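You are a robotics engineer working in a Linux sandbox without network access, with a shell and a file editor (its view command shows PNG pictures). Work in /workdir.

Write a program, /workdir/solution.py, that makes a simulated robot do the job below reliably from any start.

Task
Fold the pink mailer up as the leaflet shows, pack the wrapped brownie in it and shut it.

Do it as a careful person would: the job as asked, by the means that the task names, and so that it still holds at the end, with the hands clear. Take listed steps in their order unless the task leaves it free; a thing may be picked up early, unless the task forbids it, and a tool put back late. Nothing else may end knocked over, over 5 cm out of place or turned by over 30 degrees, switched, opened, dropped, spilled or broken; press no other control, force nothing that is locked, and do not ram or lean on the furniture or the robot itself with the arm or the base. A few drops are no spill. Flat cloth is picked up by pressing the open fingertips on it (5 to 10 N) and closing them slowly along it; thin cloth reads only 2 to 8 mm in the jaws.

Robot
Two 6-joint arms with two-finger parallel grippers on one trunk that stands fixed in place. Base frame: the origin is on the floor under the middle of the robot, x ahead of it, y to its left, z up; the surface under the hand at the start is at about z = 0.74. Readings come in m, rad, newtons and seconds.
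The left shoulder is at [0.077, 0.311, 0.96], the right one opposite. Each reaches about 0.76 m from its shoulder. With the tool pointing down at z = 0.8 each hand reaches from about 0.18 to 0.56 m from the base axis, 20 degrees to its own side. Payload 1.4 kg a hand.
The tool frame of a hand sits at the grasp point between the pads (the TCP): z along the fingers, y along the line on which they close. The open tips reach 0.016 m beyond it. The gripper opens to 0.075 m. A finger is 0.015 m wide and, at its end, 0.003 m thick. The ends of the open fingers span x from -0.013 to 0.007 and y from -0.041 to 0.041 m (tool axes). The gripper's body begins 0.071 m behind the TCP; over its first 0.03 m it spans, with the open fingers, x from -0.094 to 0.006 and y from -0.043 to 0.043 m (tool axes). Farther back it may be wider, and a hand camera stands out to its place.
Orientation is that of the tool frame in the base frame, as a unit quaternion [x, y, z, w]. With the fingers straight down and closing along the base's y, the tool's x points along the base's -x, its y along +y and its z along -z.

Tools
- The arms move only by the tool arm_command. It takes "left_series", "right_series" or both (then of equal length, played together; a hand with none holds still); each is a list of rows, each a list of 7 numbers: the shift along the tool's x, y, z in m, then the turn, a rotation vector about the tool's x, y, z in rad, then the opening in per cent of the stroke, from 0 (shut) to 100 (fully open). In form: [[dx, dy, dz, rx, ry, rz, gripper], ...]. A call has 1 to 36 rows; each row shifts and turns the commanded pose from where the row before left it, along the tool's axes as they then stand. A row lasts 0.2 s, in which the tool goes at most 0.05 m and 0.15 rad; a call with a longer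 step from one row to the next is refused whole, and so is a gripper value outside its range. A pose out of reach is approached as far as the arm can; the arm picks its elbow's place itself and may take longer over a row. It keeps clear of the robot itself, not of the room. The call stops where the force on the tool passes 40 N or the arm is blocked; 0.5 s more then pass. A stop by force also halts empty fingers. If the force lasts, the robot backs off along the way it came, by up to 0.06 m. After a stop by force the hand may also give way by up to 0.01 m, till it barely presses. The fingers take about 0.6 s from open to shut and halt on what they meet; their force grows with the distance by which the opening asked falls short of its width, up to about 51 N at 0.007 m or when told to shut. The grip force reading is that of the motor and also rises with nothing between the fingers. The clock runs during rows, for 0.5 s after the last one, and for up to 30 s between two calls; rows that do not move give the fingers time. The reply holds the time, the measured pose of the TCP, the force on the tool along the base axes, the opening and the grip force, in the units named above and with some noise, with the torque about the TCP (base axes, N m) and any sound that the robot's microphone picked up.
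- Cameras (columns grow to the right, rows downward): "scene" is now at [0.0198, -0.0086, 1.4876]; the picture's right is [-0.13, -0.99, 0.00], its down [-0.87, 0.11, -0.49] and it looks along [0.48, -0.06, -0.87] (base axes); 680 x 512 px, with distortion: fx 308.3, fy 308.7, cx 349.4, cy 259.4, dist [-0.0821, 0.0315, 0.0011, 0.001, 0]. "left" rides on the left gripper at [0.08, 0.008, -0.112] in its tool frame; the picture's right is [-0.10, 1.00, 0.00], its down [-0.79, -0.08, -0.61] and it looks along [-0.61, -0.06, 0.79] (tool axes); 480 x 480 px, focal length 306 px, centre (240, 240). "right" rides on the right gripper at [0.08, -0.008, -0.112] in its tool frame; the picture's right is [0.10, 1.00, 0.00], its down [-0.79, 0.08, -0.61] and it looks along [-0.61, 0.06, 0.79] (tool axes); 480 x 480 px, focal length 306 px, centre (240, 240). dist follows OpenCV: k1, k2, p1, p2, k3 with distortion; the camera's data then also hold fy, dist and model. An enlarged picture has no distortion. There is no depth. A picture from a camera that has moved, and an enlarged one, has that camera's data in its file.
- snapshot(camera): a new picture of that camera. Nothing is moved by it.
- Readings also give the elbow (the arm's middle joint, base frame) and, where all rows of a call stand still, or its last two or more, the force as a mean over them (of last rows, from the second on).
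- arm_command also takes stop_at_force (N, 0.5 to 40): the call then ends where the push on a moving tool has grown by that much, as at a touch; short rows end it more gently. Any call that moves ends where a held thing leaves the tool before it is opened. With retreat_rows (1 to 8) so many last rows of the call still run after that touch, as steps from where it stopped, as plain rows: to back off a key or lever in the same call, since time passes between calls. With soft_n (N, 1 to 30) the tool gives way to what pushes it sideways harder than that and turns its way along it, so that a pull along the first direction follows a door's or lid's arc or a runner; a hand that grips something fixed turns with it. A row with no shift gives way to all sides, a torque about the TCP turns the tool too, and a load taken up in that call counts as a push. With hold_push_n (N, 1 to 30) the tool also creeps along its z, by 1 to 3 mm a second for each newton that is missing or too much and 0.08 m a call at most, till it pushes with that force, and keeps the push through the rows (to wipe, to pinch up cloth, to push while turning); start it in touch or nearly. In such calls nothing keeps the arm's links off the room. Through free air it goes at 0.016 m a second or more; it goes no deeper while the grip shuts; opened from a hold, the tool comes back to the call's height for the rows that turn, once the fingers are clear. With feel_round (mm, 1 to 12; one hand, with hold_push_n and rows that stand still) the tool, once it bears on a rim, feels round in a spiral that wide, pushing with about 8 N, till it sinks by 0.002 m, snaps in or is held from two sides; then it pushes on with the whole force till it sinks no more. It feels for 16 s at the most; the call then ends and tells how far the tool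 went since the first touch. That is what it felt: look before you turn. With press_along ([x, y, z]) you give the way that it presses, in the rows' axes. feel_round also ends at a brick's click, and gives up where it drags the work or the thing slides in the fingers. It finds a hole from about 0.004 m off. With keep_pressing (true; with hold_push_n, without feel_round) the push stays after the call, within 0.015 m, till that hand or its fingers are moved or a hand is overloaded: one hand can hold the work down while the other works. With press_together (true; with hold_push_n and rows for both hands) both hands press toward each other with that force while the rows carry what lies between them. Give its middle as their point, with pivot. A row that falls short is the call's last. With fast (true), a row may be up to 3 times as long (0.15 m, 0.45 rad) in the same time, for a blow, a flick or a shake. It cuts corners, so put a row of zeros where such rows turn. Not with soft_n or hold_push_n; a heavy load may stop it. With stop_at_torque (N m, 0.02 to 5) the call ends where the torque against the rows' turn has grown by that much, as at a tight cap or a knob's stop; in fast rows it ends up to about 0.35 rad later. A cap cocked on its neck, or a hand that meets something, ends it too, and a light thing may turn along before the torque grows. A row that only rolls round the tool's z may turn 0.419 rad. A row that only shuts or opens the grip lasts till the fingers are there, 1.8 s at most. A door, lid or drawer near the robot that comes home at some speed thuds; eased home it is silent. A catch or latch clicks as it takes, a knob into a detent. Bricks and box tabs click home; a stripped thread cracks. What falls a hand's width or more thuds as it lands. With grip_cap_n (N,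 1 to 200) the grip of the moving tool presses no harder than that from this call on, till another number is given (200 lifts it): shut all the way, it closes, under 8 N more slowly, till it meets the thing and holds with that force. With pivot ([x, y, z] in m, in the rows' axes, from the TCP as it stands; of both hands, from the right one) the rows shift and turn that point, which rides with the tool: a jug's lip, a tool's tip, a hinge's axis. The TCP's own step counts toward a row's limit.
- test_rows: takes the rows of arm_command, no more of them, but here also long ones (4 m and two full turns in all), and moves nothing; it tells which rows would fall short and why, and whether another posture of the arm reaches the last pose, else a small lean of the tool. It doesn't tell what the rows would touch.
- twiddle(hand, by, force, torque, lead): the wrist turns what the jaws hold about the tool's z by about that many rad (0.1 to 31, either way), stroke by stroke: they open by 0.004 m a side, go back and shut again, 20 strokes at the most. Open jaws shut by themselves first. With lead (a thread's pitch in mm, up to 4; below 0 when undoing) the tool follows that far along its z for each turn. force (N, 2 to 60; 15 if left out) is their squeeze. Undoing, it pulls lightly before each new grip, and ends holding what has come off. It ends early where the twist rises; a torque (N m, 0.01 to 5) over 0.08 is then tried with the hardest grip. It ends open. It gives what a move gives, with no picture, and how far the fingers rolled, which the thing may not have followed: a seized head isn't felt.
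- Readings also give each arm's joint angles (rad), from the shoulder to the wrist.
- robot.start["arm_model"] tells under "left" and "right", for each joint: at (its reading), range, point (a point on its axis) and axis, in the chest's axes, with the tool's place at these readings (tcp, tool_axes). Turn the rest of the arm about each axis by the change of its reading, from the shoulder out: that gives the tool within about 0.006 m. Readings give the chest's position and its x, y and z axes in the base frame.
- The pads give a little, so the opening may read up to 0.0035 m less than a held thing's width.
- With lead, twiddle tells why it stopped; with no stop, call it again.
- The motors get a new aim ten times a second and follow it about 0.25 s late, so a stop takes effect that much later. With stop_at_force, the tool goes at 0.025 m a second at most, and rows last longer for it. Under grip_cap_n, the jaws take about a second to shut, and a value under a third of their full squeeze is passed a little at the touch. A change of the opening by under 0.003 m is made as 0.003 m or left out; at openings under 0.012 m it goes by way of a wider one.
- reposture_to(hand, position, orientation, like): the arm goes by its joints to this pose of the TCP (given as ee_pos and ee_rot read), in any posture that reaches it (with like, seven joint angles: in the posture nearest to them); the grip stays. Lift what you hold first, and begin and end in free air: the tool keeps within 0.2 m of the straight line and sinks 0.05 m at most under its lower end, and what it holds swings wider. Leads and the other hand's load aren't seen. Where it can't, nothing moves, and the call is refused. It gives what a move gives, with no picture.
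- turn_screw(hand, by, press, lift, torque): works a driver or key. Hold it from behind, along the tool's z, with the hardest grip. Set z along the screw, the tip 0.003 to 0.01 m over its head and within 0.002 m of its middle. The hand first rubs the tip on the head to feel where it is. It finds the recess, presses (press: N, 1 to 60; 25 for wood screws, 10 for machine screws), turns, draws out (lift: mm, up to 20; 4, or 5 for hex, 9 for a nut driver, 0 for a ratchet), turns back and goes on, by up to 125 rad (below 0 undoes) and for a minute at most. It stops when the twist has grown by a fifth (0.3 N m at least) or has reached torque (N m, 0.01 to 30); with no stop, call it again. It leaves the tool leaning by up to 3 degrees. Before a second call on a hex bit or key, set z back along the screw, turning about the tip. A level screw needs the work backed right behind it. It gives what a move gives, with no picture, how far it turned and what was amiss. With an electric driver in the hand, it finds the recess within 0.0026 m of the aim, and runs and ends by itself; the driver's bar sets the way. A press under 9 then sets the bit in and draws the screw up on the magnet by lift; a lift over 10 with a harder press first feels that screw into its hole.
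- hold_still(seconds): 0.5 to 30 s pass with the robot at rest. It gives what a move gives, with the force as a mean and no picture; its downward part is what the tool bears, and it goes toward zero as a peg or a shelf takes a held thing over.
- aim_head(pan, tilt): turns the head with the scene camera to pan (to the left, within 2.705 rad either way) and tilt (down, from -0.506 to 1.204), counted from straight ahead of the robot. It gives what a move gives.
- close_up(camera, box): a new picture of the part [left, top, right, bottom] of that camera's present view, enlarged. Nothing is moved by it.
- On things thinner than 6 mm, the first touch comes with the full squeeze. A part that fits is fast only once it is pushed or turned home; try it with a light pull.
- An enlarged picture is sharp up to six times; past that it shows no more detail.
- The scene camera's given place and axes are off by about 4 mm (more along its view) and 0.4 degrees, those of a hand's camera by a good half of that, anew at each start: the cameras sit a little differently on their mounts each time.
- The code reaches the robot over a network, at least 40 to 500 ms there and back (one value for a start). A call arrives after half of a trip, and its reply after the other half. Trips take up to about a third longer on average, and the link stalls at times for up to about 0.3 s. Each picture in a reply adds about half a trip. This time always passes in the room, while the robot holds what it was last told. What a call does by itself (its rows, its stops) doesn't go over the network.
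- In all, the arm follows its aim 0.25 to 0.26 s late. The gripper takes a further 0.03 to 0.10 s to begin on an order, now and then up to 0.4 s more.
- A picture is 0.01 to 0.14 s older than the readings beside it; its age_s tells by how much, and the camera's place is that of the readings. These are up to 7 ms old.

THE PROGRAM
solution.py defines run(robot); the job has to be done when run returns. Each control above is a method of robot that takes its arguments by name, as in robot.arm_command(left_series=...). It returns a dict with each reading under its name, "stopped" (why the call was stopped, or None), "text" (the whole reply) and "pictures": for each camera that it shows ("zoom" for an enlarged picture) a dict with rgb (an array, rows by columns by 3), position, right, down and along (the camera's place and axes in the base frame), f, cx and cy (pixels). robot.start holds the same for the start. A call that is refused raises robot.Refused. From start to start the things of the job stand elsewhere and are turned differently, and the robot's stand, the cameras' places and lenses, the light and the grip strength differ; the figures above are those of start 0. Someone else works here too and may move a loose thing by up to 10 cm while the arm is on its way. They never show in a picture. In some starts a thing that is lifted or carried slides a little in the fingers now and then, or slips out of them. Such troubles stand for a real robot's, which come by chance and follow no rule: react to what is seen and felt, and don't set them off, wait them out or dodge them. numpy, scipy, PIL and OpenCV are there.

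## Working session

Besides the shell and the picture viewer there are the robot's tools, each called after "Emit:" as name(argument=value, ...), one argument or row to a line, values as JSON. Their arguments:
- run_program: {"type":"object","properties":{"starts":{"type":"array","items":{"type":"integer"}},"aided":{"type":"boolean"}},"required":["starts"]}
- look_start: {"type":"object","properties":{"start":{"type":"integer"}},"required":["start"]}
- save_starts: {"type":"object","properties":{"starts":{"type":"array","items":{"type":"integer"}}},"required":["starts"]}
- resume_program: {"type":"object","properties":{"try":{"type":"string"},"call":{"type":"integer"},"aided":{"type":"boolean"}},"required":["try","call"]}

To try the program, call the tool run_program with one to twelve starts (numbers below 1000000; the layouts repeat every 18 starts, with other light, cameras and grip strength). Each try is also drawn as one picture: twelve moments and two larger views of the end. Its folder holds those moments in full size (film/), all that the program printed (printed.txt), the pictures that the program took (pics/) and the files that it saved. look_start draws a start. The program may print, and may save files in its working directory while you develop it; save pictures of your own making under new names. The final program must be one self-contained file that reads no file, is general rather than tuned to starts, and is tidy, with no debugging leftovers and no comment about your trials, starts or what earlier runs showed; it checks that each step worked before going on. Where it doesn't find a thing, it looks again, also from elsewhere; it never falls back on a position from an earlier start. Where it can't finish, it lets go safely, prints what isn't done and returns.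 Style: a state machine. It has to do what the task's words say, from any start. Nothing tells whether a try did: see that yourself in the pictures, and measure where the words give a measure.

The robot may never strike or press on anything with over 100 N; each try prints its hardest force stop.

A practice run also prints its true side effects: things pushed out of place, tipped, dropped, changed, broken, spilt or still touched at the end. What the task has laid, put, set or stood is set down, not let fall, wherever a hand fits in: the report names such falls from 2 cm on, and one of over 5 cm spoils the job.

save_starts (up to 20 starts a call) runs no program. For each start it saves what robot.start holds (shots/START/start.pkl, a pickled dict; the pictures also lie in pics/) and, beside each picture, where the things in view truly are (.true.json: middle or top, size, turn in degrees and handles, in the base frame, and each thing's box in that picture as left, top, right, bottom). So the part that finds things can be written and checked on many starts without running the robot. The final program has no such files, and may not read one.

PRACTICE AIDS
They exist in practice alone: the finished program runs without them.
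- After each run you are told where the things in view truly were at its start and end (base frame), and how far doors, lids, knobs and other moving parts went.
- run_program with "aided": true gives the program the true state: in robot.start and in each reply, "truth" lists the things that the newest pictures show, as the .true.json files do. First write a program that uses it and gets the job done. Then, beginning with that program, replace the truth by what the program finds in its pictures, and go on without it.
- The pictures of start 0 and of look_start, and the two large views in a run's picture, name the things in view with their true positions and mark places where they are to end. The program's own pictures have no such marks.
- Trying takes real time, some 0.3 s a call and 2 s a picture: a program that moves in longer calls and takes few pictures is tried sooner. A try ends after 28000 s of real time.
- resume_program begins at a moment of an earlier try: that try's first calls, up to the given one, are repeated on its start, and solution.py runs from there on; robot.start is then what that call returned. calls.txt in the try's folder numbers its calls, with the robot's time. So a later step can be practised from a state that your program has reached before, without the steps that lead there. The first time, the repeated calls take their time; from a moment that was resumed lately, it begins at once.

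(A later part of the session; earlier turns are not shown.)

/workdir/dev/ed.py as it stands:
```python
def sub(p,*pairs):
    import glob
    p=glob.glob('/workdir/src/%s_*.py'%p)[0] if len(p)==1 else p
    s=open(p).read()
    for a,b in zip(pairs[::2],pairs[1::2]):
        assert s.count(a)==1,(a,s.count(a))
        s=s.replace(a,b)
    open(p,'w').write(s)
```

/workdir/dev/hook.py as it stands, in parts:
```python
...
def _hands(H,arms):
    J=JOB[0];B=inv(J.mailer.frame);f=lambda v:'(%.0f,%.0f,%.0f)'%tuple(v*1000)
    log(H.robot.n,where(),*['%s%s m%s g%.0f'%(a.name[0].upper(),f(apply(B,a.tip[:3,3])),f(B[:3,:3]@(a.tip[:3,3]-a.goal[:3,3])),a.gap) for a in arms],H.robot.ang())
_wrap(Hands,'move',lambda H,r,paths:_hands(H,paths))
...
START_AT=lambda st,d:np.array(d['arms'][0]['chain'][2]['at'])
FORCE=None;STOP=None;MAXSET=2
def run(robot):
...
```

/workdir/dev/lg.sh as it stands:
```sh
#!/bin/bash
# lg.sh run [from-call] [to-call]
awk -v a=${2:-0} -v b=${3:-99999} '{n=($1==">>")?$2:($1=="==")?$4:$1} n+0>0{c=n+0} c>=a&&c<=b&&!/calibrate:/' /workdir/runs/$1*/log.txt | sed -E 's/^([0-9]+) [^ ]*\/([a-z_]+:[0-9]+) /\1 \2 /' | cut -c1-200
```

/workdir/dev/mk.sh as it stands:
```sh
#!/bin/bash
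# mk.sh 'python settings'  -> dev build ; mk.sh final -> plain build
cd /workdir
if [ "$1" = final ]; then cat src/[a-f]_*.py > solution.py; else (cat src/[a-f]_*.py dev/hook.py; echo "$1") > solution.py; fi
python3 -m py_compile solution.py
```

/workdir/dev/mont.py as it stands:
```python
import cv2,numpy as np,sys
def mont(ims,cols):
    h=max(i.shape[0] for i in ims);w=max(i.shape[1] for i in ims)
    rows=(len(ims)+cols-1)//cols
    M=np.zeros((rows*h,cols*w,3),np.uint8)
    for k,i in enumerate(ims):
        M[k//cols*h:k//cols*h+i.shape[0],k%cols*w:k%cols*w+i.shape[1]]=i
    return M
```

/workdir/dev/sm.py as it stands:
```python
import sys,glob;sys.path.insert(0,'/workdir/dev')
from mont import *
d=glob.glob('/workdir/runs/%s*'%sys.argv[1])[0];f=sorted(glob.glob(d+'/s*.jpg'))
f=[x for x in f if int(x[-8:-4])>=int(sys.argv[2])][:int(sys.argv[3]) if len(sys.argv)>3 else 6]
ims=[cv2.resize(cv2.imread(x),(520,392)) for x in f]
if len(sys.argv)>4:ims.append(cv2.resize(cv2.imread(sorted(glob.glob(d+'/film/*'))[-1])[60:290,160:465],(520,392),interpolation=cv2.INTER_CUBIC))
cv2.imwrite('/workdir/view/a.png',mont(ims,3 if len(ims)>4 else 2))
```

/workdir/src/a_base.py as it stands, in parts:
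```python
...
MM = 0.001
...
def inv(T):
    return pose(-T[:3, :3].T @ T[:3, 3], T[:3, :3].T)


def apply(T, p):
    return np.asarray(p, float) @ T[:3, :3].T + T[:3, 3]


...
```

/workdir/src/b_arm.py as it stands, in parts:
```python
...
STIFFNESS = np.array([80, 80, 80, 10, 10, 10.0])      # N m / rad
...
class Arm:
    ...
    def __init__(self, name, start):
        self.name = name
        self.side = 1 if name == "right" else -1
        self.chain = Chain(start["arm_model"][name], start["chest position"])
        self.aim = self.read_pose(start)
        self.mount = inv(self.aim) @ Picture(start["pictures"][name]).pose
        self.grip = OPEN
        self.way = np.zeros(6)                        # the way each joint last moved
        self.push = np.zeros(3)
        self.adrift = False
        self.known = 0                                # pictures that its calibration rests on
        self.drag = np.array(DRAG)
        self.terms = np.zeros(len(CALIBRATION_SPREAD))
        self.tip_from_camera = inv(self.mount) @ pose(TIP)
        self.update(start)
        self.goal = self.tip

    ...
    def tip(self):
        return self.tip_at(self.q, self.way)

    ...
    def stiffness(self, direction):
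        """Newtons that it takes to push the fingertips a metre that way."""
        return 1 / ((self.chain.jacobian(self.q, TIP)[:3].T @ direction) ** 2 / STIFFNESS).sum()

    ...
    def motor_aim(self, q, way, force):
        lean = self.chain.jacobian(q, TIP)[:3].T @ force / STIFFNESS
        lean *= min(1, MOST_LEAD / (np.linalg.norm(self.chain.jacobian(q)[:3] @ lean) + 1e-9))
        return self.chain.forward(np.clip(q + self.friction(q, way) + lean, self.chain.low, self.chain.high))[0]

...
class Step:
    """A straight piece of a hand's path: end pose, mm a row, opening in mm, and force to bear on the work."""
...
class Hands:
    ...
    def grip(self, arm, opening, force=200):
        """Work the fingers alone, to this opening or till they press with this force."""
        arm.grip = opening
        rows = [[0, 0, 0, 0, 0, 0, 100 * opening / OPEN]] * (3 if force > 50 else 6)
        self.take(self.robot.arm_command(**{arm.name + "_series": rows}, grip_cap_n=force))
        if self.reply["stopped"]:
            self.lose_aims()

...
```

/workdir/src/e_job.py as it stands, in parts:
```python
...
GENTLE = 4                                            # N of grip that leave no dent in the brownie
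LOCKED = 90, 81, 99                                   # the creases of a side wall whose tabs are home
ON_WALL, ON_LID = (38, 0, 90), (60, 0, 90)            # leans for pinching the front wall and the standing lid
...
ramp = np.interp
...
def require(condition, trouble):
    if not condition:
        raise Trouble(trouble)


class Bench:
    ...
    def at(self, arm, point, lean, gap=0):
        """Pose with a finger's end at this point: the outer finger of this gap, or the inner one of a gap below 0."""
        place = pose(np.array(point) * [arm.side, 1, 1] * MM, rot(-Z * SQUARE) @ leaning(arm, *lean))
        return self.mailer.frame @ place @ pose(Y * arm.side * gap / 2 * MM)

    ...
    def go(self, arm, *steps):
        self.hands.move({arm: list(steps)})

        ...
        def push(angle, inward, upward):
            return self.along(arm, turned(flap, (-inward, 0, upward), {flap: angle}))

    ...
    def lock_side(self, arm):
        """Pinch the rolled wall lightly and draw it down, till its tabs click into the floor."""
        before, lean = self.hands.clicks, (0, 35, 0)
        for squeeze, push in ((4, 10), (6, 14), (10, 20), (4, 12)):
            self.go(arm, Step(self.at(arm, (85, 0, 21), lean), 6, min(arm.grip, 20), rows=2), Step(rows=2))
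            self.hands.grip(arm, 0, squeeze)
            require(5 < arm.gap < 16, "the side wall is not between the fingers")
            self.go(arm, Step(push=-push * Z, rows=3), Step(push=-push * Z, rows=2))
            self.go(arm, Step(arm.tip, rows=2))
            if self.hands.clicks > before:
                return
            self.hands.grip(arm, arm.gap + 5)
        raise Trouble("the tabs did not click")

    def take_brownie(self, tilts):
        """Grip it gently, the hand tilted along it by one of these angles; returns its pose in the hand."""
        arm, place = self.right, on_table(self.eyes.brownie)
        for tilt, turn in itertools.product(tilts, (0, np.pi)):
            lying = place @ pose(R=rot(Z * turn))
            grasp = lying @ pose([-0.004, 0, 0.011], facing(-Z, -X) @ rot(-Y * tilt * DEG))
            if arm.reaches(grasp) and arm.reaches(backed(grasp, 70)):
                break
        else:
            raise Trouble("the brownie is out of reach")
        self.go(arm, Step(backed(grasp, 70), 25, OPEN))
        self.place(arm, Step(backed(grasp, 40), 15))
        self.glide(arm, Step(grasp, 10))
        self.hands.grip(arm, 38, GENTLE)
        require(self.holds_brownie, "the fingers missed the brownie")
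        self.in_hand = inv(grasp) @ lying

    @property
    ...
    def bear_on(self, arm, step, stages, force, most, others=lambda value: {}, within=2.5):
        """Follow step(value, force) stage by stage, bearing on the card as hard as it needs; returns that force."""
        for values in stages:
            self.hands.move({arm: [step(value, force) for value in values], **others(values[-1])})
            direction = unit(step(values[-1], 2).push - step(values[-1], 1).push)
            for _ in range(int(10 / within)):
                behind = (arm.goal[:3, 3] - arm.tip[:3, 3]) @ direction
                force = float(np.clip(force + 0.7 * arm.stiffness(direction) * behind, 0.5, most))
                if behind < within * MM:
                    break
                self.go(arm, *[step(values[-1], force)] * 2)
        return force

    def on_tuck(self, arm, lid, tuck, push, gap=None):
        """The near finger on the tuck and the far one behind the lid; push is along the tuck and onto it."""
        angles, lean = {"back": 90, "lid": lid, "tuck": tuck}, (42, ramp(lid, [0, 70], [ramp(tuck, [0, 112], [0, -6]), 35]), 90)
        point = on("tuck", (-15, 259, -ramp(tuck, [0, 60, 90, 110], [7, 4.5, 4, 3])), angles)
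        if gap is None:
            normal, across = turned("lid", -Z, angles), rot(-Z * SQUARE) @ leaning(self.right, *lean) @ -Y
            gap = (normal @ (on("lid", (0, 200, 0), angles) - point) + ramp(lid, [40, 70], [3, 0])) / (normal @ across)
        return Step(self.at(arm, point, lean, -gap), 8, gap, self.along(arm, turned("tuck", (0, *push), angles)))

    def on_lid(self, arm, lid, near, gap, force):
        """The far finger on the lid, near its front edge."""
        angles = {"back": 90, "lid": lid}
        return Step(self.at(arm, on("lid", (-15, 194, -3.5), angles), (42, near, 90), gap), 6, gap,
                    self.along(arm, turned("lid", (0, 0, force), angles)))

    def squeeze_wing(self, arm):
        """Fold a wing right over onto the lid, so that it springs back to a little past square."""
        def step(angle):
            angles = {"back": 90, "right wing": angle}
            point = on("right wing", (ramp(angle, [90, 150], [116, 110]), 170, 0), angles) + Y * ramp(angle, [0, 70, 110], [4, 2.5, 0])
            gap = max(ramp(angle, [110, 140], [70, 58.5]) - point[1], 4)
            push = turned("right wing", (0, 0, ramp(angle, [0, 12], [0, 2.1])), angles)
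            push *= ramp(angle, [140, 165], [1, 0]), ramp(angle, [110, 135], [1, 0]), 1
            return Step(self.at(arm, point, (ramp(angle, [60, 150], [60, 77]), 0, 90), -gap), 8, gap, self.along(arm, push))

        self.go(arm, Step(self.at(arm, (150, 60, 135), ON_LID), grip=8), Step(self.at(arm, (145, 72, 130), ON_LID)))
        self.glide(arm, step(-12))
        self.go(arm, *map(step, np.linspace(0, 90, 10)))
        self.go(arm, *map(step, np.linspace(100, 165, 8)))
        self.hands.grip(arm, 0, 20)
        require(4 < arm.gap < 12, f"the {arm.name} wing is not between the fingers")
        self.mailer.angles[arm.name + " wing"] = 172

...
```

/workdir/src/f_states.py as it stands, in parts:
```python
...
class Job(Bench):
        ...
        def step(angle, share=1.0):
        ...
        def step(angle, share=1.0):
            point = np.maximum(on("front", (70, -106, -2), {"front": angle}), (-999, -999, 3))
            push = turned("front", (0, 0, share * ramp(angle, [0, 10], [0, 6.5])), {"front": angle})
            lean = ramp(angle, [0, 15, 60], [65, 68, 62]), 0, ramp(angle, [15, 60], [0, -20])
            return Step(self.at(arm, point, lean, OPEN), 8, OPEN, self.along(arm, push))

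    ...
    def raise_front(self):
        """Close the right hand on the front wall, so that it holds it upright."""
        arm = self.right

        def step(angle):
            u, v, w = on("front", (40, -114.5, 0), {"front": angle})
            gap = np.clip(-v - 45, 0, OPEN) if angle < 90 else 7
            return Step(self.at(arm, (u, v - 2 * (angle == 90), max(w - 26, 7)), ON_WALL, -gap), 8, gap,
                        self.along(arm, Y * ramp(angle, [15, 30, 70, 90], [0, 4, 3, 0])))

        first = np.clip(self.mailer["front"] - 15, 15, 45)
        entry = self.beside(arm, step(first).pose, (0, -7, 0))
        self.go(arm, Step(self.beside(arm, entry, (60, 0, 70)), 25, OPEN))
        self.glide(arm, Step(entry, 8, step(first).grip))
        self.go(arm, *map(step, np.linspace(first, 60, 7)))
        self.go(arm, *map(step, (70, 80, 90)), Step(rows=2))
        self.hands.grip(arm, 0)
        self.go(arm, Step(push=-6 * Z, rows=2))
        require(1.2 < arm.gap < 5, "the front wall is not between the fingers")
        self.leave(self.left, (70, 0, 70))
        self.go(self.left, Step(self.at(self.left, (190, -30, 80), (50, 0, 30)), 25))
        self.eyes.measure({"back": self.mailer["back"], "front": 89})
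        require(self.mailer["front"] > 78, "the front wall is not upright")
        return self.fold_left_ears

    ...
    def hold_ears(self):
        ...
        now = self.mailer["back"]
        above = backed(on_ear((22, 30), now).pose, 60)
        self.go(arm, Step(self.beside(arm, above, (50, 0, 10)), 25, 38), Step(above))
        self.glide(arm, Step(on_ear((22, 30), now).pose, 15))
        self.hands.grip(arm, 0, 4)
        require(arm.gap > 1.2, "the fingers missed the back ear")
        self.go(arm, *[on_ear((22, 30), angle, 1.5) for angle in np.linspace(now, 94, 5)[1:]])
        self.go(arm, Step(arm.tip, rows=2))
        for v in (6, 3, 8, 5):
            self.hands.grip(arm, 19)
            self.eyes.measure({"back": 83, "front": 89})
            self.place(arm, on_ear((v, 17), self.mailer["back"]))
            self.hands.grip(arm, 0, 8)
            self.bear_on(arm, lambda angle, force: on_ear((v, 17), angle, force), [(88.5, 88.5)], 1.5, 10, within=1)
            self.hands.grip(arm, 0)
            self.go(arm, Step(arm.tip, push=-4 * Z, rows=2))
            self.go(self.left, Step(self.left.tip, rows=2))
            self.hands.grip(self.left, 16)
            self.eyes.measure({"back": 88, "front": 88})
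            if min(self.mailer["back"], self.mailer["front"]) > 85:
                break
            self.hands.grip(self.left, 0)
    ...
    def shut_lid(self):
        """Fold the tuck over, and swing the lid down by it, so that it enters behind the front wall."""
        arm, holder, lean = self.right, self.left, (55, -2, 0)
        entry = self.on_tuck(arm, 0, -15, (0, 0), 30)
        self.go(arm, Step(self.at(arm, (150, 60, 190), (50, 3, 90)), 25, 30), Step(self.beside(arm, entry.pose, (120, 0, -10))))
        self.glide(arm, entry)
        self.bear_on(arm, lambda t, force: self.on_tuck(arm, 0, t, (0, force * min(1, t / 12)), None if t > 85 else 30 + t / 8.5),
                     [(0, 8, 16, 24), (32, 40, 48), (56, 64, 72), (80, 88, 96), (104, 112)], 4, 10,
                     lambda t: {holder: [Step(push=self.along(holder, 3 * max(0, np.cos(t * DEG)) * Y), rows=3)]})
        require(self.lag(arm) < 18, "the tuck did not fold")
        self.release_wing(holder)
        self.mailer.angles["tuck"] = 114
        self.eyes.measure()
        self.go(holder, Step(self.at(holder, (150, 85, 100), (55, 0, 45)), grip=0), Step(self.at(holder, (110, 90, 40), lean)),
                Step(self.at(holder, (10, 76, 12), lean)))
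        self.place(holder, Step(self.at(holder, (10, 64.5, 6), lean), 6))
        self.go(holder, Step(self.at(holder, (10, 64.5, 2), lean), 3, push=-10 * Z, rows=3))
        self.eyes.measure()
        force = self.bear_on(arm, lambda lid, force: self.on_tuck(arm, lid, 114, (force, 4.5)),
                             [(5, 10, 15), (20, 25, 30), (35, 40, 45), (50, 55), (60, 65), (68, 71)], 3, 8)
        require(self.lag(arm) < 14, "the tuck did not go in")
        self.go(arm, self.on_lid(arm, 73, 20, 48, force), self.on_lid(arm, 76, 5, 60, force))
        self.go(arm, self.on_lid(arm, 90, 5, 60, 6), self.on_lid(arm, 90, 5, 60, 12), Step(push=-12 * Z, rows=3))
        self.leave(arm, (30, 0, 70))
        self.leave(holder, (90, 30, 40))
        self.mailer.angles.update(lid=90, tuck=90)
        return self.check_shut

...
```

```bash
cd /workdir && sed -n 168,215p old/exp_base.py; cat old/e.py | head -60
```

```text
    H=s.hands
    H.move({a:[Step(s.at(a,(46,60,114),(75,0,90),66),.008,88),Step(s.at(a,(100,62,122),(68,0,90),66),.012),Step(s.at(a,(150,50,140),WO,66),.02)]},grip_cap_n=200);s.say('unwing',box=True)
def vee(s,a,phi,tau,fwd,u=-15,S=35,c=3,Fn=3.5,Ft=0,g=None,out=42):
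    """near finger on the tuck, far finger c off the lid"""
    an={'back':90,'lid':phi,'tuck':tau};o=(out,fwd,90)
    p=on('tuck',(u,223.8+S,-I(tau,[0,60,90,110],[7,4.5,4,3])),an);n=way('lid',(0,0,-1),an)
    y=-(rot(Z*np.pi/2)@lean(*o,1))[:,1]
    if g is None:g=(n@(on('lid',(0,200,0),an)-p)+c)/(n@y)
    return Step(s.at(a,p,o,-g),.008,g/.75,push=s.vec(a,way('tuck',(0,Ft,Fn),an)))
def on_lid(s,a,phi,fwd,g,u=-15,S=30,F=2,out=42):
    an={'back':90,'lid':phi}
    return Step(s.at(a,on('lid',(u,223.8-S,-3.5),an),(out,fwd,90),g),.006,g/.75,push=s.vec(a,way('lid',(0,0,F),an)))
def backstop(s,a,u=10):
    H=s.hands;o=(55,-2,0)
    H.move({a:[Step(s.at(a,(150,85,100),(55,0,45)),.02,0),Step(s.at(a,(110,90,40),o),.02),Step(s.at(a,(u,76,12),o),.02)]})
    H.place({a:[Step(s.at(a,(u,64.5,6),o),.006)]});H.move({a:[Step(s.at(a,(u,64.5,2),o),.003,push=-10*Z,rows=3)]})
def stiff(a,n):
    J=a.chain.jacobian(a.q,TIP)[:3].T@n;return 1/(J*J/STIFFNESS).sum()
def sweep(s,a,step,groups,F,Fmax,lag=2.5,tag='sweep',more=lambda v,F:{}):
    """step(v,F) bears on the card with F; F follows what the card needs"""
    H=s.hands
    for G in groups:
        H.move({a:[step(v,F) for v in G],**more(G[-1],F)})
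        for k in range(4):
            n=unit(step(G[-1],F+1).push-step(G[-1],F).push);m=(a.goal[:3,3]-a.tip[:3,3])@n
            s.say('%s %.0f F%.1f m%.1f'%(tag,G[-1],F,m*1000),a)
            F=float(np.clip(F+.7*stiff(a,n)*m,.5,Fmax))
            if m<lag*MM or F>=Fmax and k:break
            H.move({a:[step(G[-1],F)]*2})
    return F
def press_strip(s,a,u=83,v=0):
    H=s.hands;o=(0,35,0)
    H.move({a:[Step(s.at(a,(u,v-20,85),o),grip=0,rows=4)]});H.place({a:[Step(s.at(a,(u,v,70),o),.01)]})
    H.move({a:[Step(s.at(a,(u,v,64),o),.003),Step(push=-9*Z,rows=4)]});s.say('press',a);s.lift(a,(20,-20,30))
def pack(s):
    H=s.hands;a=s.right;b=s.robot.truth['brownie'];B=s.off@pose([*b['centre'][:2],TABLE_Z],rot(Z*(b['yaw']%180)*DEG)@DOWN)
    o=(12,18,90);k=shifted(B@pose([.004,0,0],rot(-Y*12*DEG)),.011*Z);e=s.at(a,(4,14,22),o)
    H.move({a:[Step(s.at(a,(230,-10,110),o),.025,100),Step(k@pose([0,0,-.06]),.025)]});H.glide({a:[Step(k,.015)]});H.move({a:[Step(grip=50,rows=8)]},grip_cap_n=4);print('gap',a.gap)
    H.move({a:[Step(shifted(k,.02*Z-.02*Y),.012),Step(s.at(a,(215,-20,50),o),.02),Step(s.at(a,(170,-15,95),o),.02),Step(shifted(e,s.vec(a,(0,-22,70))*MM),.02)]});H.place({a:[Step(shifted(e,s.vec(a,(0,-1,4))*MM),.01)]});s.say('low',a,box=True);s.shot('low')
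    H.move({a:[Step(e,.003,rows=2),Step(grip=79,rows=5),Step(shifted(e,s.vec(a,(0,-22,70))*MM),.015),Step(s.at(a,(150,-30,110),(20,10,90)),.025)]});print(apply(inv(s.box)@s.off,s.robot.truth['brownie']['centre'])*1000)
def fold_tuck(s,a,b):
    H=s.hands
    k=vee(s,a,0,-15,2,Fn=0,g=30)
    H.move({a:[Step(s.at(a,(150,60,190),(50,3,90)),.025,40),Step(shifted(k.pose,s.vec(a,(120,0,-10))*MM),.02)]});H.glide({a:[k]})
    st=lambda t,F:vee(s,a,0,t,I(t,[0,112],[0,-6]),Fn=F*np.clip(t/12,0,1),g=None if t>85 else I(t,[0,85],[30,40]))
    return sweep(s,a,st,[(0,8,16,24),(32,40,48),(56,64,72),(80,88,96),(104,112)],4,10,tag='tuck',more=lambda t,F:{b:[Step(push=s.vec(b,(0,3*max(0,np.cos(t*DEG)),0)),rows=3)]})
def seat(s,a,cap,w=30):
    H=s.hands;o=(0,38,0);k=s.at(a,(85,5,w),o)
def run(robot):
    s,tag=restore(robot,Exp)
    L,R=s.left,s.right;H=s.hands;s.sync()
    swing(s,R)
```

```bash
cd /workdir && grep -h -E "^(tuck|unwing|wing|sq)" runs/05[0-2]_start5/printed.txt | cut -c1-200 | tail -42; python3 dev/sm.py 065 334 3 1
```

```text
squeezed 275 r [ 48.2  53.8 113.3] miss [ 2.6  1.3 -1.7] F [-10.1   0.    3.1] g5.9 box [0.396, 0.001, 0.742] -86.0 0 | RW=172.0
squeezed 282 l [-49.3  55.  111.9] miss [-3.8  2.5 -3.1] F [-7.9  4.5  4.1] g7.0 box [0.396, 0.004, 0.742] -86.0 0 | LW=172.0
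unwing 284 box [0.399, -0.002, 0.741] -83.0 0 | RW=103.4
tuck 24 F4.0 m-1.0 287 r [ -9.1  62.5 208. ] miss [ 6.2 -3.   4.5] F [18.6  5.3  4.6] g33.0  tuck=10.2
tuck 48 F3.9 m11.9 288 r [ -8.8  59.1 206.7] miss [ 6.8  6.5 10.2] F [17.1  5.   5.2] g35.6  tuck=12.2
tuck 48 F5.1 m10.1 289 r [ -9.   56.8 206.3] miss [6.6 4.2 9.9] F [16.6  4.4  6.7] g35.4  lid=1.6 tuck=13.8
tuck 48 F6.1 m7.6 290 r [ -8.8  54.3 205.3] miss [6.8 1.6 8.8] F [9.7 0.8 3.8] g35.4  tuck=16.3
tuck 48 F6.8 m7.3 291 r [ -8.8  53.9 205.1] miss [6.8 1.3 8.6] F [10.3  1.6  4.7] g35.4  
tuck 72 F7.6 m2.3 293 r [ -9.8  38.1 188.6] miss [ 6.1 -6.1  4.4] F [11.   2.8  6.7] g38.3  tuck=54.5
tuck 96 F7.8 m-14.9 294 r [ -9.2  29.4 152.8] miss [  7.  -11.6 -16.2] F [-1.4  0.1  5.9] g38.5  tuck=114.9
tuck 112 F5.5 m-2.5 295 r [-10.4  35.2 153. ] miss [ 6.  -6.5 -5.4] F [-14.8  -6.4   2.7] g38.7  lid=-0.1
unwing 297 box [0.402, -0.006, 0.742] -81.0 0 | lid=3.0 LW=107.8
```

View /workdir/runs/065_start5/film.png

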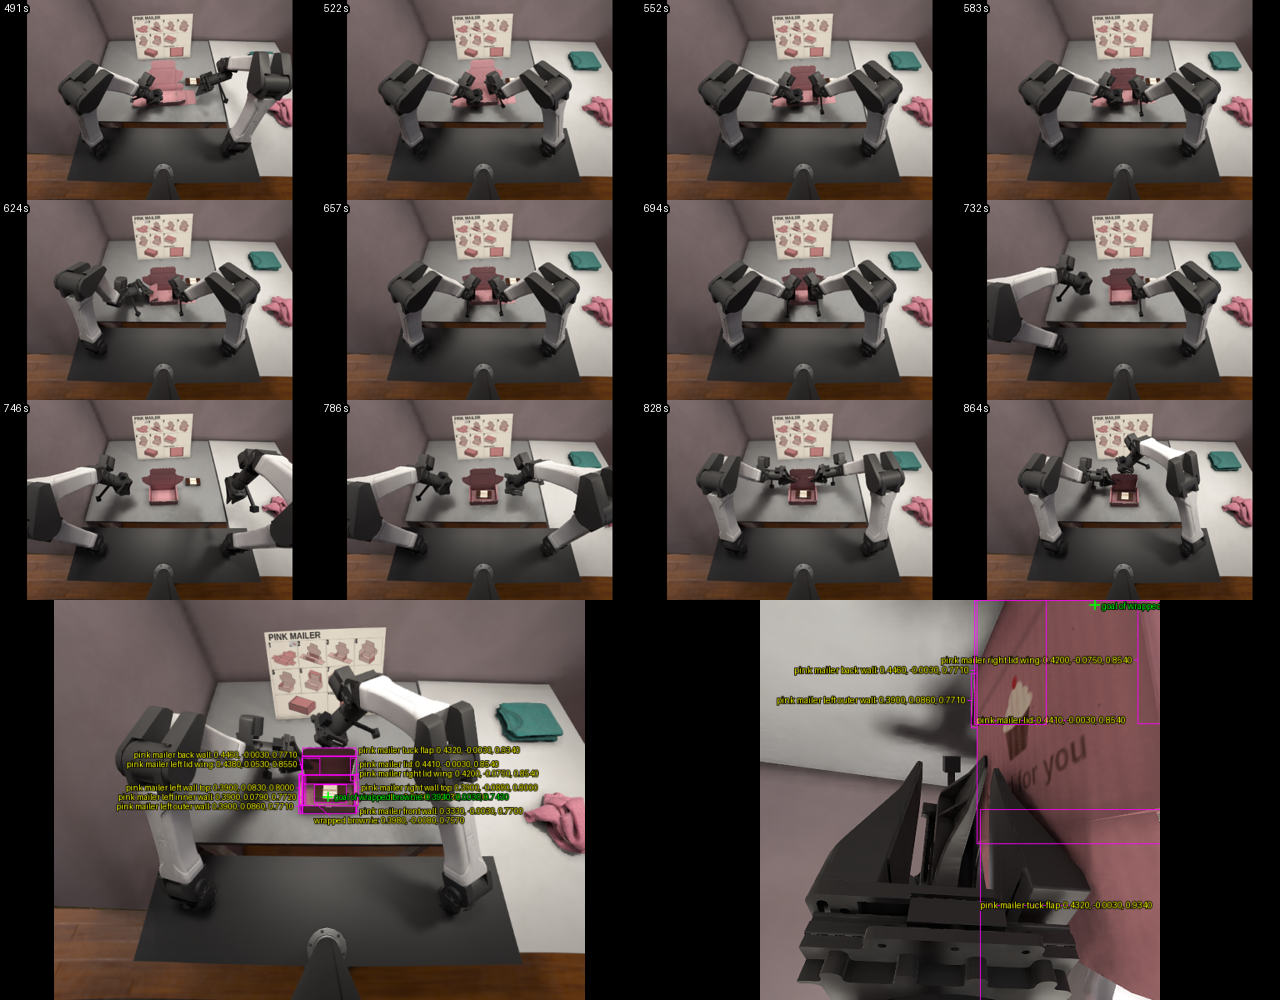

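```bash
cd /workdir && python3 - <<'E'
exec(open('dev/ed.py').read())
sub('e','''            for _ in range(int(10 / within)):
                behind = (arm.goal[:3, 3] - arm.tip[:3, 3]) @ direction
                force = float(np.clip(force + 0.7 * arm.stiffness(direction) * behind, 0.5, most))
                if behind < within * MM:
                    break
                self.go(arm, *[step(values[-1], force)] * 2)
''','''            while True:
                behind = (arm.goal[:3, 3] - arm.tip[:3, 3]) @ direction
                more = 0.7 * arm.stiffness(direction) * behind
                if behind < within * MM or force == most:
                    force = float(np.clip(force + more, 0.5, most))
                    break
                force = min(force + max(more, 0.8), most)
                self.go(arm, *[step(values[-1], force)] * 2)
            require(behind < 0.015, "the card does not give way")
''',
'''(-15, 259, -ramp(tuck''','''(-15, ramp(tuck, [20, 70], [268, 259]), -ramp(tuck''',
'''((4, 10), (6, 14), (10, 20), (4, 12))''','''((9, 18), (13, 24), (6, 16), (10, 22))''',
'''        self.hands.grip(arm, 0, 20)
''','''        self.hands.grip(arm, 0)
''')
sub('f','''(104, 112)], 4, 10,''','''(104, 112)], 4, 16,''',
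'''        entry = self.on_tuck(arm, 0, -15, (0, 0), 30)
''','''        entry = self.on_tuck(arm, 0, -15, (0, 0), 30)
        self.hands.grip(holder, 0)
''')
sub('dev/hook.py','''*['%s%s m%s g%.0f'%(a.name[0].upper(),f(apply(B,a.tip[:3,3])),f(B[:3,:3]@(a.tip[:3,3]-a.goal[:3,3])),a.gap) for a in arms]''',
'''*['%s%s m%s g%.0f'%(a.name[0].upper(),f(apply(B,a.tip[:3,3])),f(B[:3,:3]@(a.tip[:3,3]-a.goal[:3,3])),a.gap)+(' F%.1f'%np.linalg.norm(a.push) if a.push.any() else '')+(' short%s way%s'%(np.round((a.planned-a.q)*a.way*1000).astype(int),a.way.astype(int)) if JOINTLOG and hasattr(a,'planned') else '') for a in arms]''',
'FORCE=None;STOP=None','JOINTLOG=0;FORCE=None;STOP=None')
E
dev/mk.sh 'MAXSET=1;JOINTLOG=1'
```

```text
(no output)
```

Emit:
resume_program(
  try="065_start5",
  call=349,
  aided=true,
)

```text
start 5: the program ran to its end; ended at 911 s after 35 calls; force stops 0; side effects: none; picture: runs/066_start5/film.png
truly, at the start (base frame, m): pink mailer middle [0.341, 0.004, 0.741], turned -85.0 degrees; wrapped brownie middle [0.446, -0.252, 0.754], turned -179.0 degrees; pink mailer inside top [0.345, 0.005, 0.743], turned -85.0 degrees; pink mailer left outer wall middle [0.33, 0.121, 0.741], turned to -0.0 degrees (shut 90.0, open 0.0); pink mailer left wall top middle [0.327, 0.153, 0.741], turned to 0.0 degrees (shut 90.0, open 0.0); pink mailer left front ear middle [0.247, 0.106, 0.741], turned to -0.0 degrees (shut 90.0, open 0.0); pink mailer left inner wall middle [0.324, 0.185, 0.741], turned to 0.0 degrees (shut 90.0, open 0.0); pink mailer left back ear middle [0.415, 0.121, 0.741], turned to 0.0 degrees (shut 90.0, open 0.0); pink mailer front wall middle [0.256, -0.003, 0.741], turned to 0.0 degrees (shut 90.0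, open 0.0); pink mailer back wall middle [0.426, 0.012, 0.741], turned to -0.0 degrees (shut 90.0, open 0.0); pink mailer left lid wing middle [0.501, 0.117, 0.741], turned to 0.0 degrees (shut 90.0, open 0.0); pink mailer lid middle [0.509, 0.02, 0.741], turned to -0.0 degrees (shut 90.0, open 0.0); pink mailer right outer wall middle [0.351, -0.113, 0.741], turned to -0.0 degrees (shut 90.0, open 0.0); pink mailer right front ear middle [0.267, -0.113, 0.741], turned to -0.0 degrees (shut 90.0, open 0.0); pink mailer right back ear middle [0.434, -0.098, 0.741], turned to 0.0 degrees (shut 90.0, open 0.0); pink mailer right wall top middle [0.354, -0.145, 0.741], turned to 0.0 degrees (shut 90.0, open 0.0)
truly, at the end (base frame, m): pink mailer middle [0.407, 0.002, 0.741], turned -86.0 degrees; wrapped brownie middle [0.417, 0.0, 0.757], turned -91.0 degrees; pink mailer left wall top middle [0.401, 0.087, 0.8], turned to 80.5 degrees (shut 90.0, open 0.0); pink mailer left front ear middle [0.369, 0.085, 0.769], turned to 89.5 degrees (shut 90.0, open 0.0); pink mailer right wall top middle [0.413, -0.083, 0.8], turned to 80.7 degrees (shut 90.0, open 0.0); pink mailer right front ear middle [0.381, -0.085, 0.769], turned to 89.5 degrees (shut 90.0, open 0.0); pink mailer left outer wall middle [0.401, 0.091, 0.771], turned to 89.6 degrees (shut 90.0, open 0.0); pink mailer left inner wall middle [0.401, 0.084, 0.772], turned to 98.6 degrees (shut 90.0, open 0.0); pink mailer right outer wall middle [0.413, -0.086, 0.771], turned to 89.6 degrees (shut 90.0, open 0.0); pink mailer left lid wing middle [0.403, 0.074, 0.776], turned to 103.2 degrees (shut 90.0, open 0.0); pink mailer right inner wall middle [0.412, -0.079, 0.772], turned to 98.5 degrees (shut 90.0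, open 0.0); pink mailer right lid wing middle [0.412, -0.069, 0.776], turned to 103.2 degrees (shut 90.0, open 0.0); pink mailer left back ear middle [0.432, 0.089, 0.769], turned to 89.5 degrees (shut 90.0, open 0.0); pink mailer right back ear middle [0.444, -0.08, 0.769], turned to 89.5 degrees (shut 90.0, open 0.0); pink mailer front wall middle [0.35, -0.001, 0.77], turned to 89.4 degrees (shut 90.0, open 0.0); pink mailer tuck flap middle [0.353, -0.001, 0.769], turned to 88.1 degrees (shut 90.0, open 0.0)
truly, parts that move: pink mailer left outer wall turns from 90 (shut) to 0 (open) degrees: -0 at the start, -0 to 90.4 on the way, 89.6 at the end; pink mailer left wall top turns from 90 (shut) to 0 (open) degrees: 0 at the start, 0 to 98.9 on the way, 80.5 at the end; pink mailer left front ear turns from 90 (shut) to 0 (open) degrees: -0 at the start, -0 to 91.3 on the way, 89.5 at the end; pink mailer left inner wall turns from 90 (shut) to 0 (open) degrees: 0 at the start, 0 to 110.1 on the way, 98.6 at the end; pink mailer left back ear turns from 90 (shut) to 0 (open) degrees: 0 at the start, 0 to 90.1 on the way, 89.5 at the end; pink mailer front wall turns from 90 (shut) to 0 (open) degrees: 0 at the start, 0 to 90 on the way, 89.4 at the end; pink mailer back wall turns from 90 (shut) to 0 (open) degrees: -0 at the start, -0 to 91.3 on the way, 90.9 at the end; pink mailer left lid wing turns from 90 (shut) to 0 (open) degrees: 0 at the start, -17.5 to 172 on the way, 103.2 at the end
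The brownie is packed and the mailer is shut.
shut_lid@349 check_shu@382 384
```

```bash
cd /workdir && sed -i 's/cut -c1-200/cut -c1-${W:-200}/' dev/lg.sh && W=260 dev/lg.sh 066 349 | sed -E 's/ +/ /g'
```

```text
== shut_lid call 349 t 836.6
350 shut_lid:1552 L(-46,53,112) m(1,1,-3) g6 F0.0 short[ -4 -5 -3 -5 -16 -14] way[ 1 1 -1 -1 1 1] box(404,-1,742,-84,0) brownie(414,-4,757,-88,0) front=89? back=90 RFE=90? RBE=90? RW=104 RO=90 RT=81 RI=99 LFE=90 LBE=90 LW=172 LO=90 LT=80 LI=99
351 shut_lid:1553 R(100,95,201) m(-5,4,2) g30 short[-5 4 7 28 16 7] way[ 1 1 -1 1 1 1] 
352 shut_lid:1554 R(-17,90,210) m(-2,-1,0) g30 short[-2 -4 -9 -7 5 3] way[ 1 1 -1 1 1 1] 
353 bear_on:1169 R(-12,65,212) m(3,3,0) g33 F4.0 short[ 7 8 18 13 3 1] way[ 1 -1 1 -1 -1 1] L(-46,57,112) m(1,5,-3) g6 F2.7 short[ -4 -7 -6 -13 -23 0] way[ 1 1 -1 -1 1 1] box(407,-3,742,-84,0) brownie(417,-6,757,-88,0) tuck=13
354 bear_on:1169 R(-12,57,207) m(3,8,8) g35 F4.2 short[ 8 -12 9 -13 12 -2] way[ 1 -1 1 -1 -1 -1] L(-45,56,112) m(2,4,-3) g6 F2.0 short[ -6 -8 -7 -11 -21 5] way[ 1 1 -1 -1 1 1] tuck=24
355 bear_on:1178 R(-12,56,206) m(4,7,7) g35 F5.3 short[ 8 -11 7 -8 12 -5] way[ 1 -1 1 -1 -1 -1] 
356 bear_on:1178 R(-13,54,204) m(3,4,5) g35 F6.2 short[ 5 -12 -1 -7 12 -4] way[ 1 -1 1 -1 -1 -1] tuck=29
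357 bear_on:1178 R(-12,51,202) m(3,1,3) g35 F7.0 short[ 3 -11 -6 -2 11 -5] way[ 1 -1 1 -1 -1 -1] tuck=34
358 bear_on:1178 R(-12,49,201) m(4,-1,2) g35 F7.8 short[ 3 -10 -7 6 12 -5] way[ 1 -1 1 -1 -1 -1] box(406,-5,742,-85,0) 
359 bear_on:1169 R(-11,35,167) m(5,-9,-17) g38 F7.9 short[ -4 -29 -4 33 14 5] way[ 1 1 1 -1 -1 -1] L(-43,54,112) m(4,2,-3) g6 F0.9 short[-10 -8 -6 -11 -19 7] way[ 1 1 -1 -1 1 1] brownie(415,-8,757,-89,0) tuck=94
360 bear_on:1169 R(-11,36,159) m(5,-5,-10) g42 F5.4 short[ -2 -13 -4 22 22 5] way[ 1 1 1 -1 -1 -1] L(-43,54,112) m(4,2,-3) g6 short[-11 -8 -7 -10 -18 8] way[ 1 1 -1 -1 1 1] tuck=106
361 bear_on:1169 R(-15,40,154) m(1,-2,-4) g38 F4.0 short[ 0 -4 -4 -1 6 5] way[ 1 1 1 -1 -1 -1] L(-45,54,113) m(2,2,-2) g6 short[ 7 3 -1 15 18 3] way[-1 -1 1 1 -1 1] box(405,-2,741,-84,0) brownie(415,-5,757,-88,0) tuck=116
362 release_wing:1216 L(-46,52,113) m(1,0,-2) g12 short[ 4 2 -4 15 10 -7] way[-1 -1 1 1 -1 1] box(407,-2,741,-85,0) brownie(417,-4,757,-89,0) lid=2 LW=163
363 release_wing:1217 L(-148,28,132) m(2,3,2) g66 short[ 2 -4 8 35 8 19] way[-1 -1 -1 1 1 -1] LW=107
364 SEE shut_lid:1561/measure:794 [409.4 -4.8 -84.9] err[ 2.4 -2.8 0.1] met0.62 wr0.05 
365 shut_lid:1562 L(-8,71,11) m(2,-5,-1) g0 short[-6 0 4 10 6 6] way[ 1 1 -1 -1 1 1] 
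366 shut_lid:1564 L(-10,65,6) m(-0,1,-0) g0 short[ 1 1 -1 -5 0 -3] way[ 1 -1 1 -1 1 1] 
367 shut_lid:1565 L(-12,64,-1) m(-2,-0,-3) g0 F10.0 short[ -1 4 5 5 -19 -6] way[ 1 1 -1 -1 1 -1] 
368 SEE shut_lid:1566/measure:794 [409.8 -4.2 -84.9] err[ 2.8 -2.2 0.1] met0.66 wr0.05 
369 bear_on:1169 R(-13,14,142) m(1,-4,-5) g39 F5.4 short[-1 10 -1 14 3 5] way[ 1 -1 1 -1 1 1] lid=15 LW=104
370 bear_on:1169 R(-10,1,131) m(2,3,-0) g42 F5.1 short[ 2 3 6 2 -14 1] way[ 1 -1 1 -1 1 1] lid=24
371 bear_on:1169 R(-6,-13,114) m(4,4,2) g43 F5.2 short[ 4 -6 -1 -2 -16 5] way[ 1 -1 1 -1 1 1] lid=39
372 bear_on:1178 R(-5,-12,113) m(4,5,2) g44 F5.6 short[ 6 -5 -1 -4 -20 3] way[ 1 -1 1 -1 1 1] 
373 bear_on:1178 R(-6,-12,113) m(4,4,2) g44 F6.2 short[ 4 -5 -1 -4 -20 2] way[ 1 -1 1 -1 1 1] 
374 bear_on:1178 R(-6,-14,112) m(4,3,1) g44 F6.7 short[ 2 -5 -6 -6 -22 3] way[ 1 -1 1 -1 1 1] 
375 bear_on:1169 R(-4,-21,94) m(4,2,-2) g45 F6.8 short[ 5 -3 1 7 -11 17] way[ 1 1 1 -1 1 1] lid=54
376 bear_on:1169 R(-3,-23,82) m(3,4,1) g49 F6.7 short[ 4 1 14 25 -11 20] way[ 1 1 1 -1 1 1] lid=63
377 bear_on:1169 R(-3,-23,74) m(2,4,4) g52 F6.8 short[ 3 7 7 13 -11 26] way[ 1 1 1 -1 1 1] lid=68
378 bear_on:1178 R(-2,-22,74) m(2,4,3) g52 F7.4 short[ 2 2 3 -1 -15 22] way[ 1 1 1 -1 1 1] 
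379 shut_lid:1570 R(-2,-66,62) m(15,-16,-20) g60 F6.2 short[ 4 -17 26 -42 33 5] way[-1 1 -1 1 -1 -1] box(405,-1,741,-87,0) brownie(415,-3,757,-92,0) lid=90 tuck=90
380 shut_lid:1571 R(-4,-63,57) m(13,-10,-6) g59 F12.0 short[ 2 9 -5 69 -29 2] way[ 1 1 1 -1 1 1] box(408,2,741,-87,0) brownie(418,0,757,-92,0) tuck=88
381 leave:921 R(12,-50,133) m(-1,3,1) g60 short[ 0 -6 13 30 3 4] way[-1 -1 -1 1 -1 -1] 
382 leave:921 L(-100,94,37) m(-1,-0,-5) g0 short[-2 -8 5 11 0 4] way[-1 1 -1 1 -1 -1] 
== check_shut call 382 t 905.6
383 park:937 L(-344,-109,190) m(2,1,0) g0 short[ 8 -3 -1 4 -3 4] way[-1 -1 1 1 1 -1] R(309,-165,188) m(-3,3,-2) g60 short[ 4 -7 14 24 15 11] way[-1 -1 -1 1 1 -1] 
384 SEE check_shut:1579/measure:794 [407.8 -0.5 -86.5] err[ 0.8 -2.5 -0.5] met0.84 wr0.03 lid91/92
```

View /workdir/runs/066_start5/s0384.jpg

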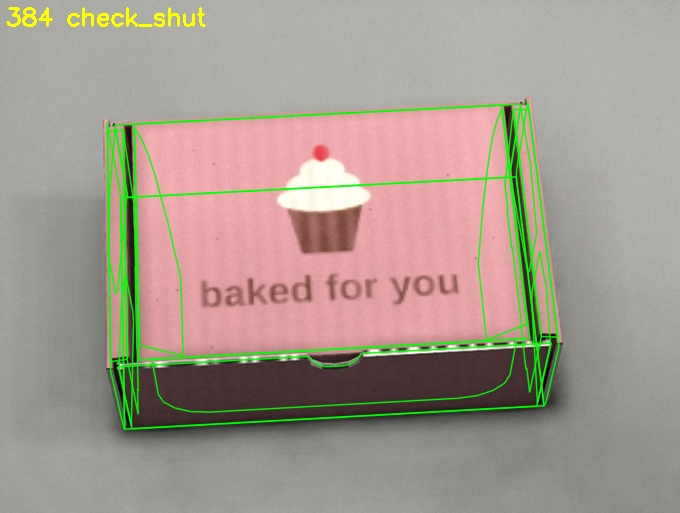

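```bash
cd /workdir && python3 - <<'E'
exec(open('dev/ed.py').read())
sub('b','''        self.push = np.zeros(3)
        self.adrift''','''        self.push = np.zeros(3)
        self.load = 0                                 # N that the fingers carry
        self.adrift''',
'''.T @ force / STIFFNESS
        lean *=''','''.T @ (force + self.load * Z) / STIFFNESS
        lean *=''',
'''        arm.grip = opening
''','''        arm.grip, arm.load = opening, 0
''')
sub('e','''        self.in_hand = inv(grasp) @ lying
''','''        self.in_hand, arm.load = inv(grasp) @ lying, WEIGHT
''','''LOCKED = 90''','''WEIGHT = 1.0                                          # N, of the brownie
LOCKED = 90''')
sub('f','''for v in (6, 3, 8, 5):''','''for v in (7, 4, 9, 5):''','''self.hands.grip(arm, 0, 8)''','''self.hands.grip(arm, 0, 6)''','''1.5, 10, within=1)''','''4, 12, within=1.3)''',
'''        self.hands.grip(holder, 0)
        self.go(arm, Step(self.at(arm, (150, 60, 190)''','''        self.go(arm, Step(self.at(arm, (150, 60, 190)''',
'''self.on_lid(arm, 73, 20, 48, force), self.on_lid(arm, 76, 5, 60, force))''','''self.on_lid(arm, 73, 20, 48, force), self.on_lid(arm, 76, 5, 60, min(force, 4)))''')
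E
dev/mk.sh 'MAXSET=1'
```

```text
(no output)
```

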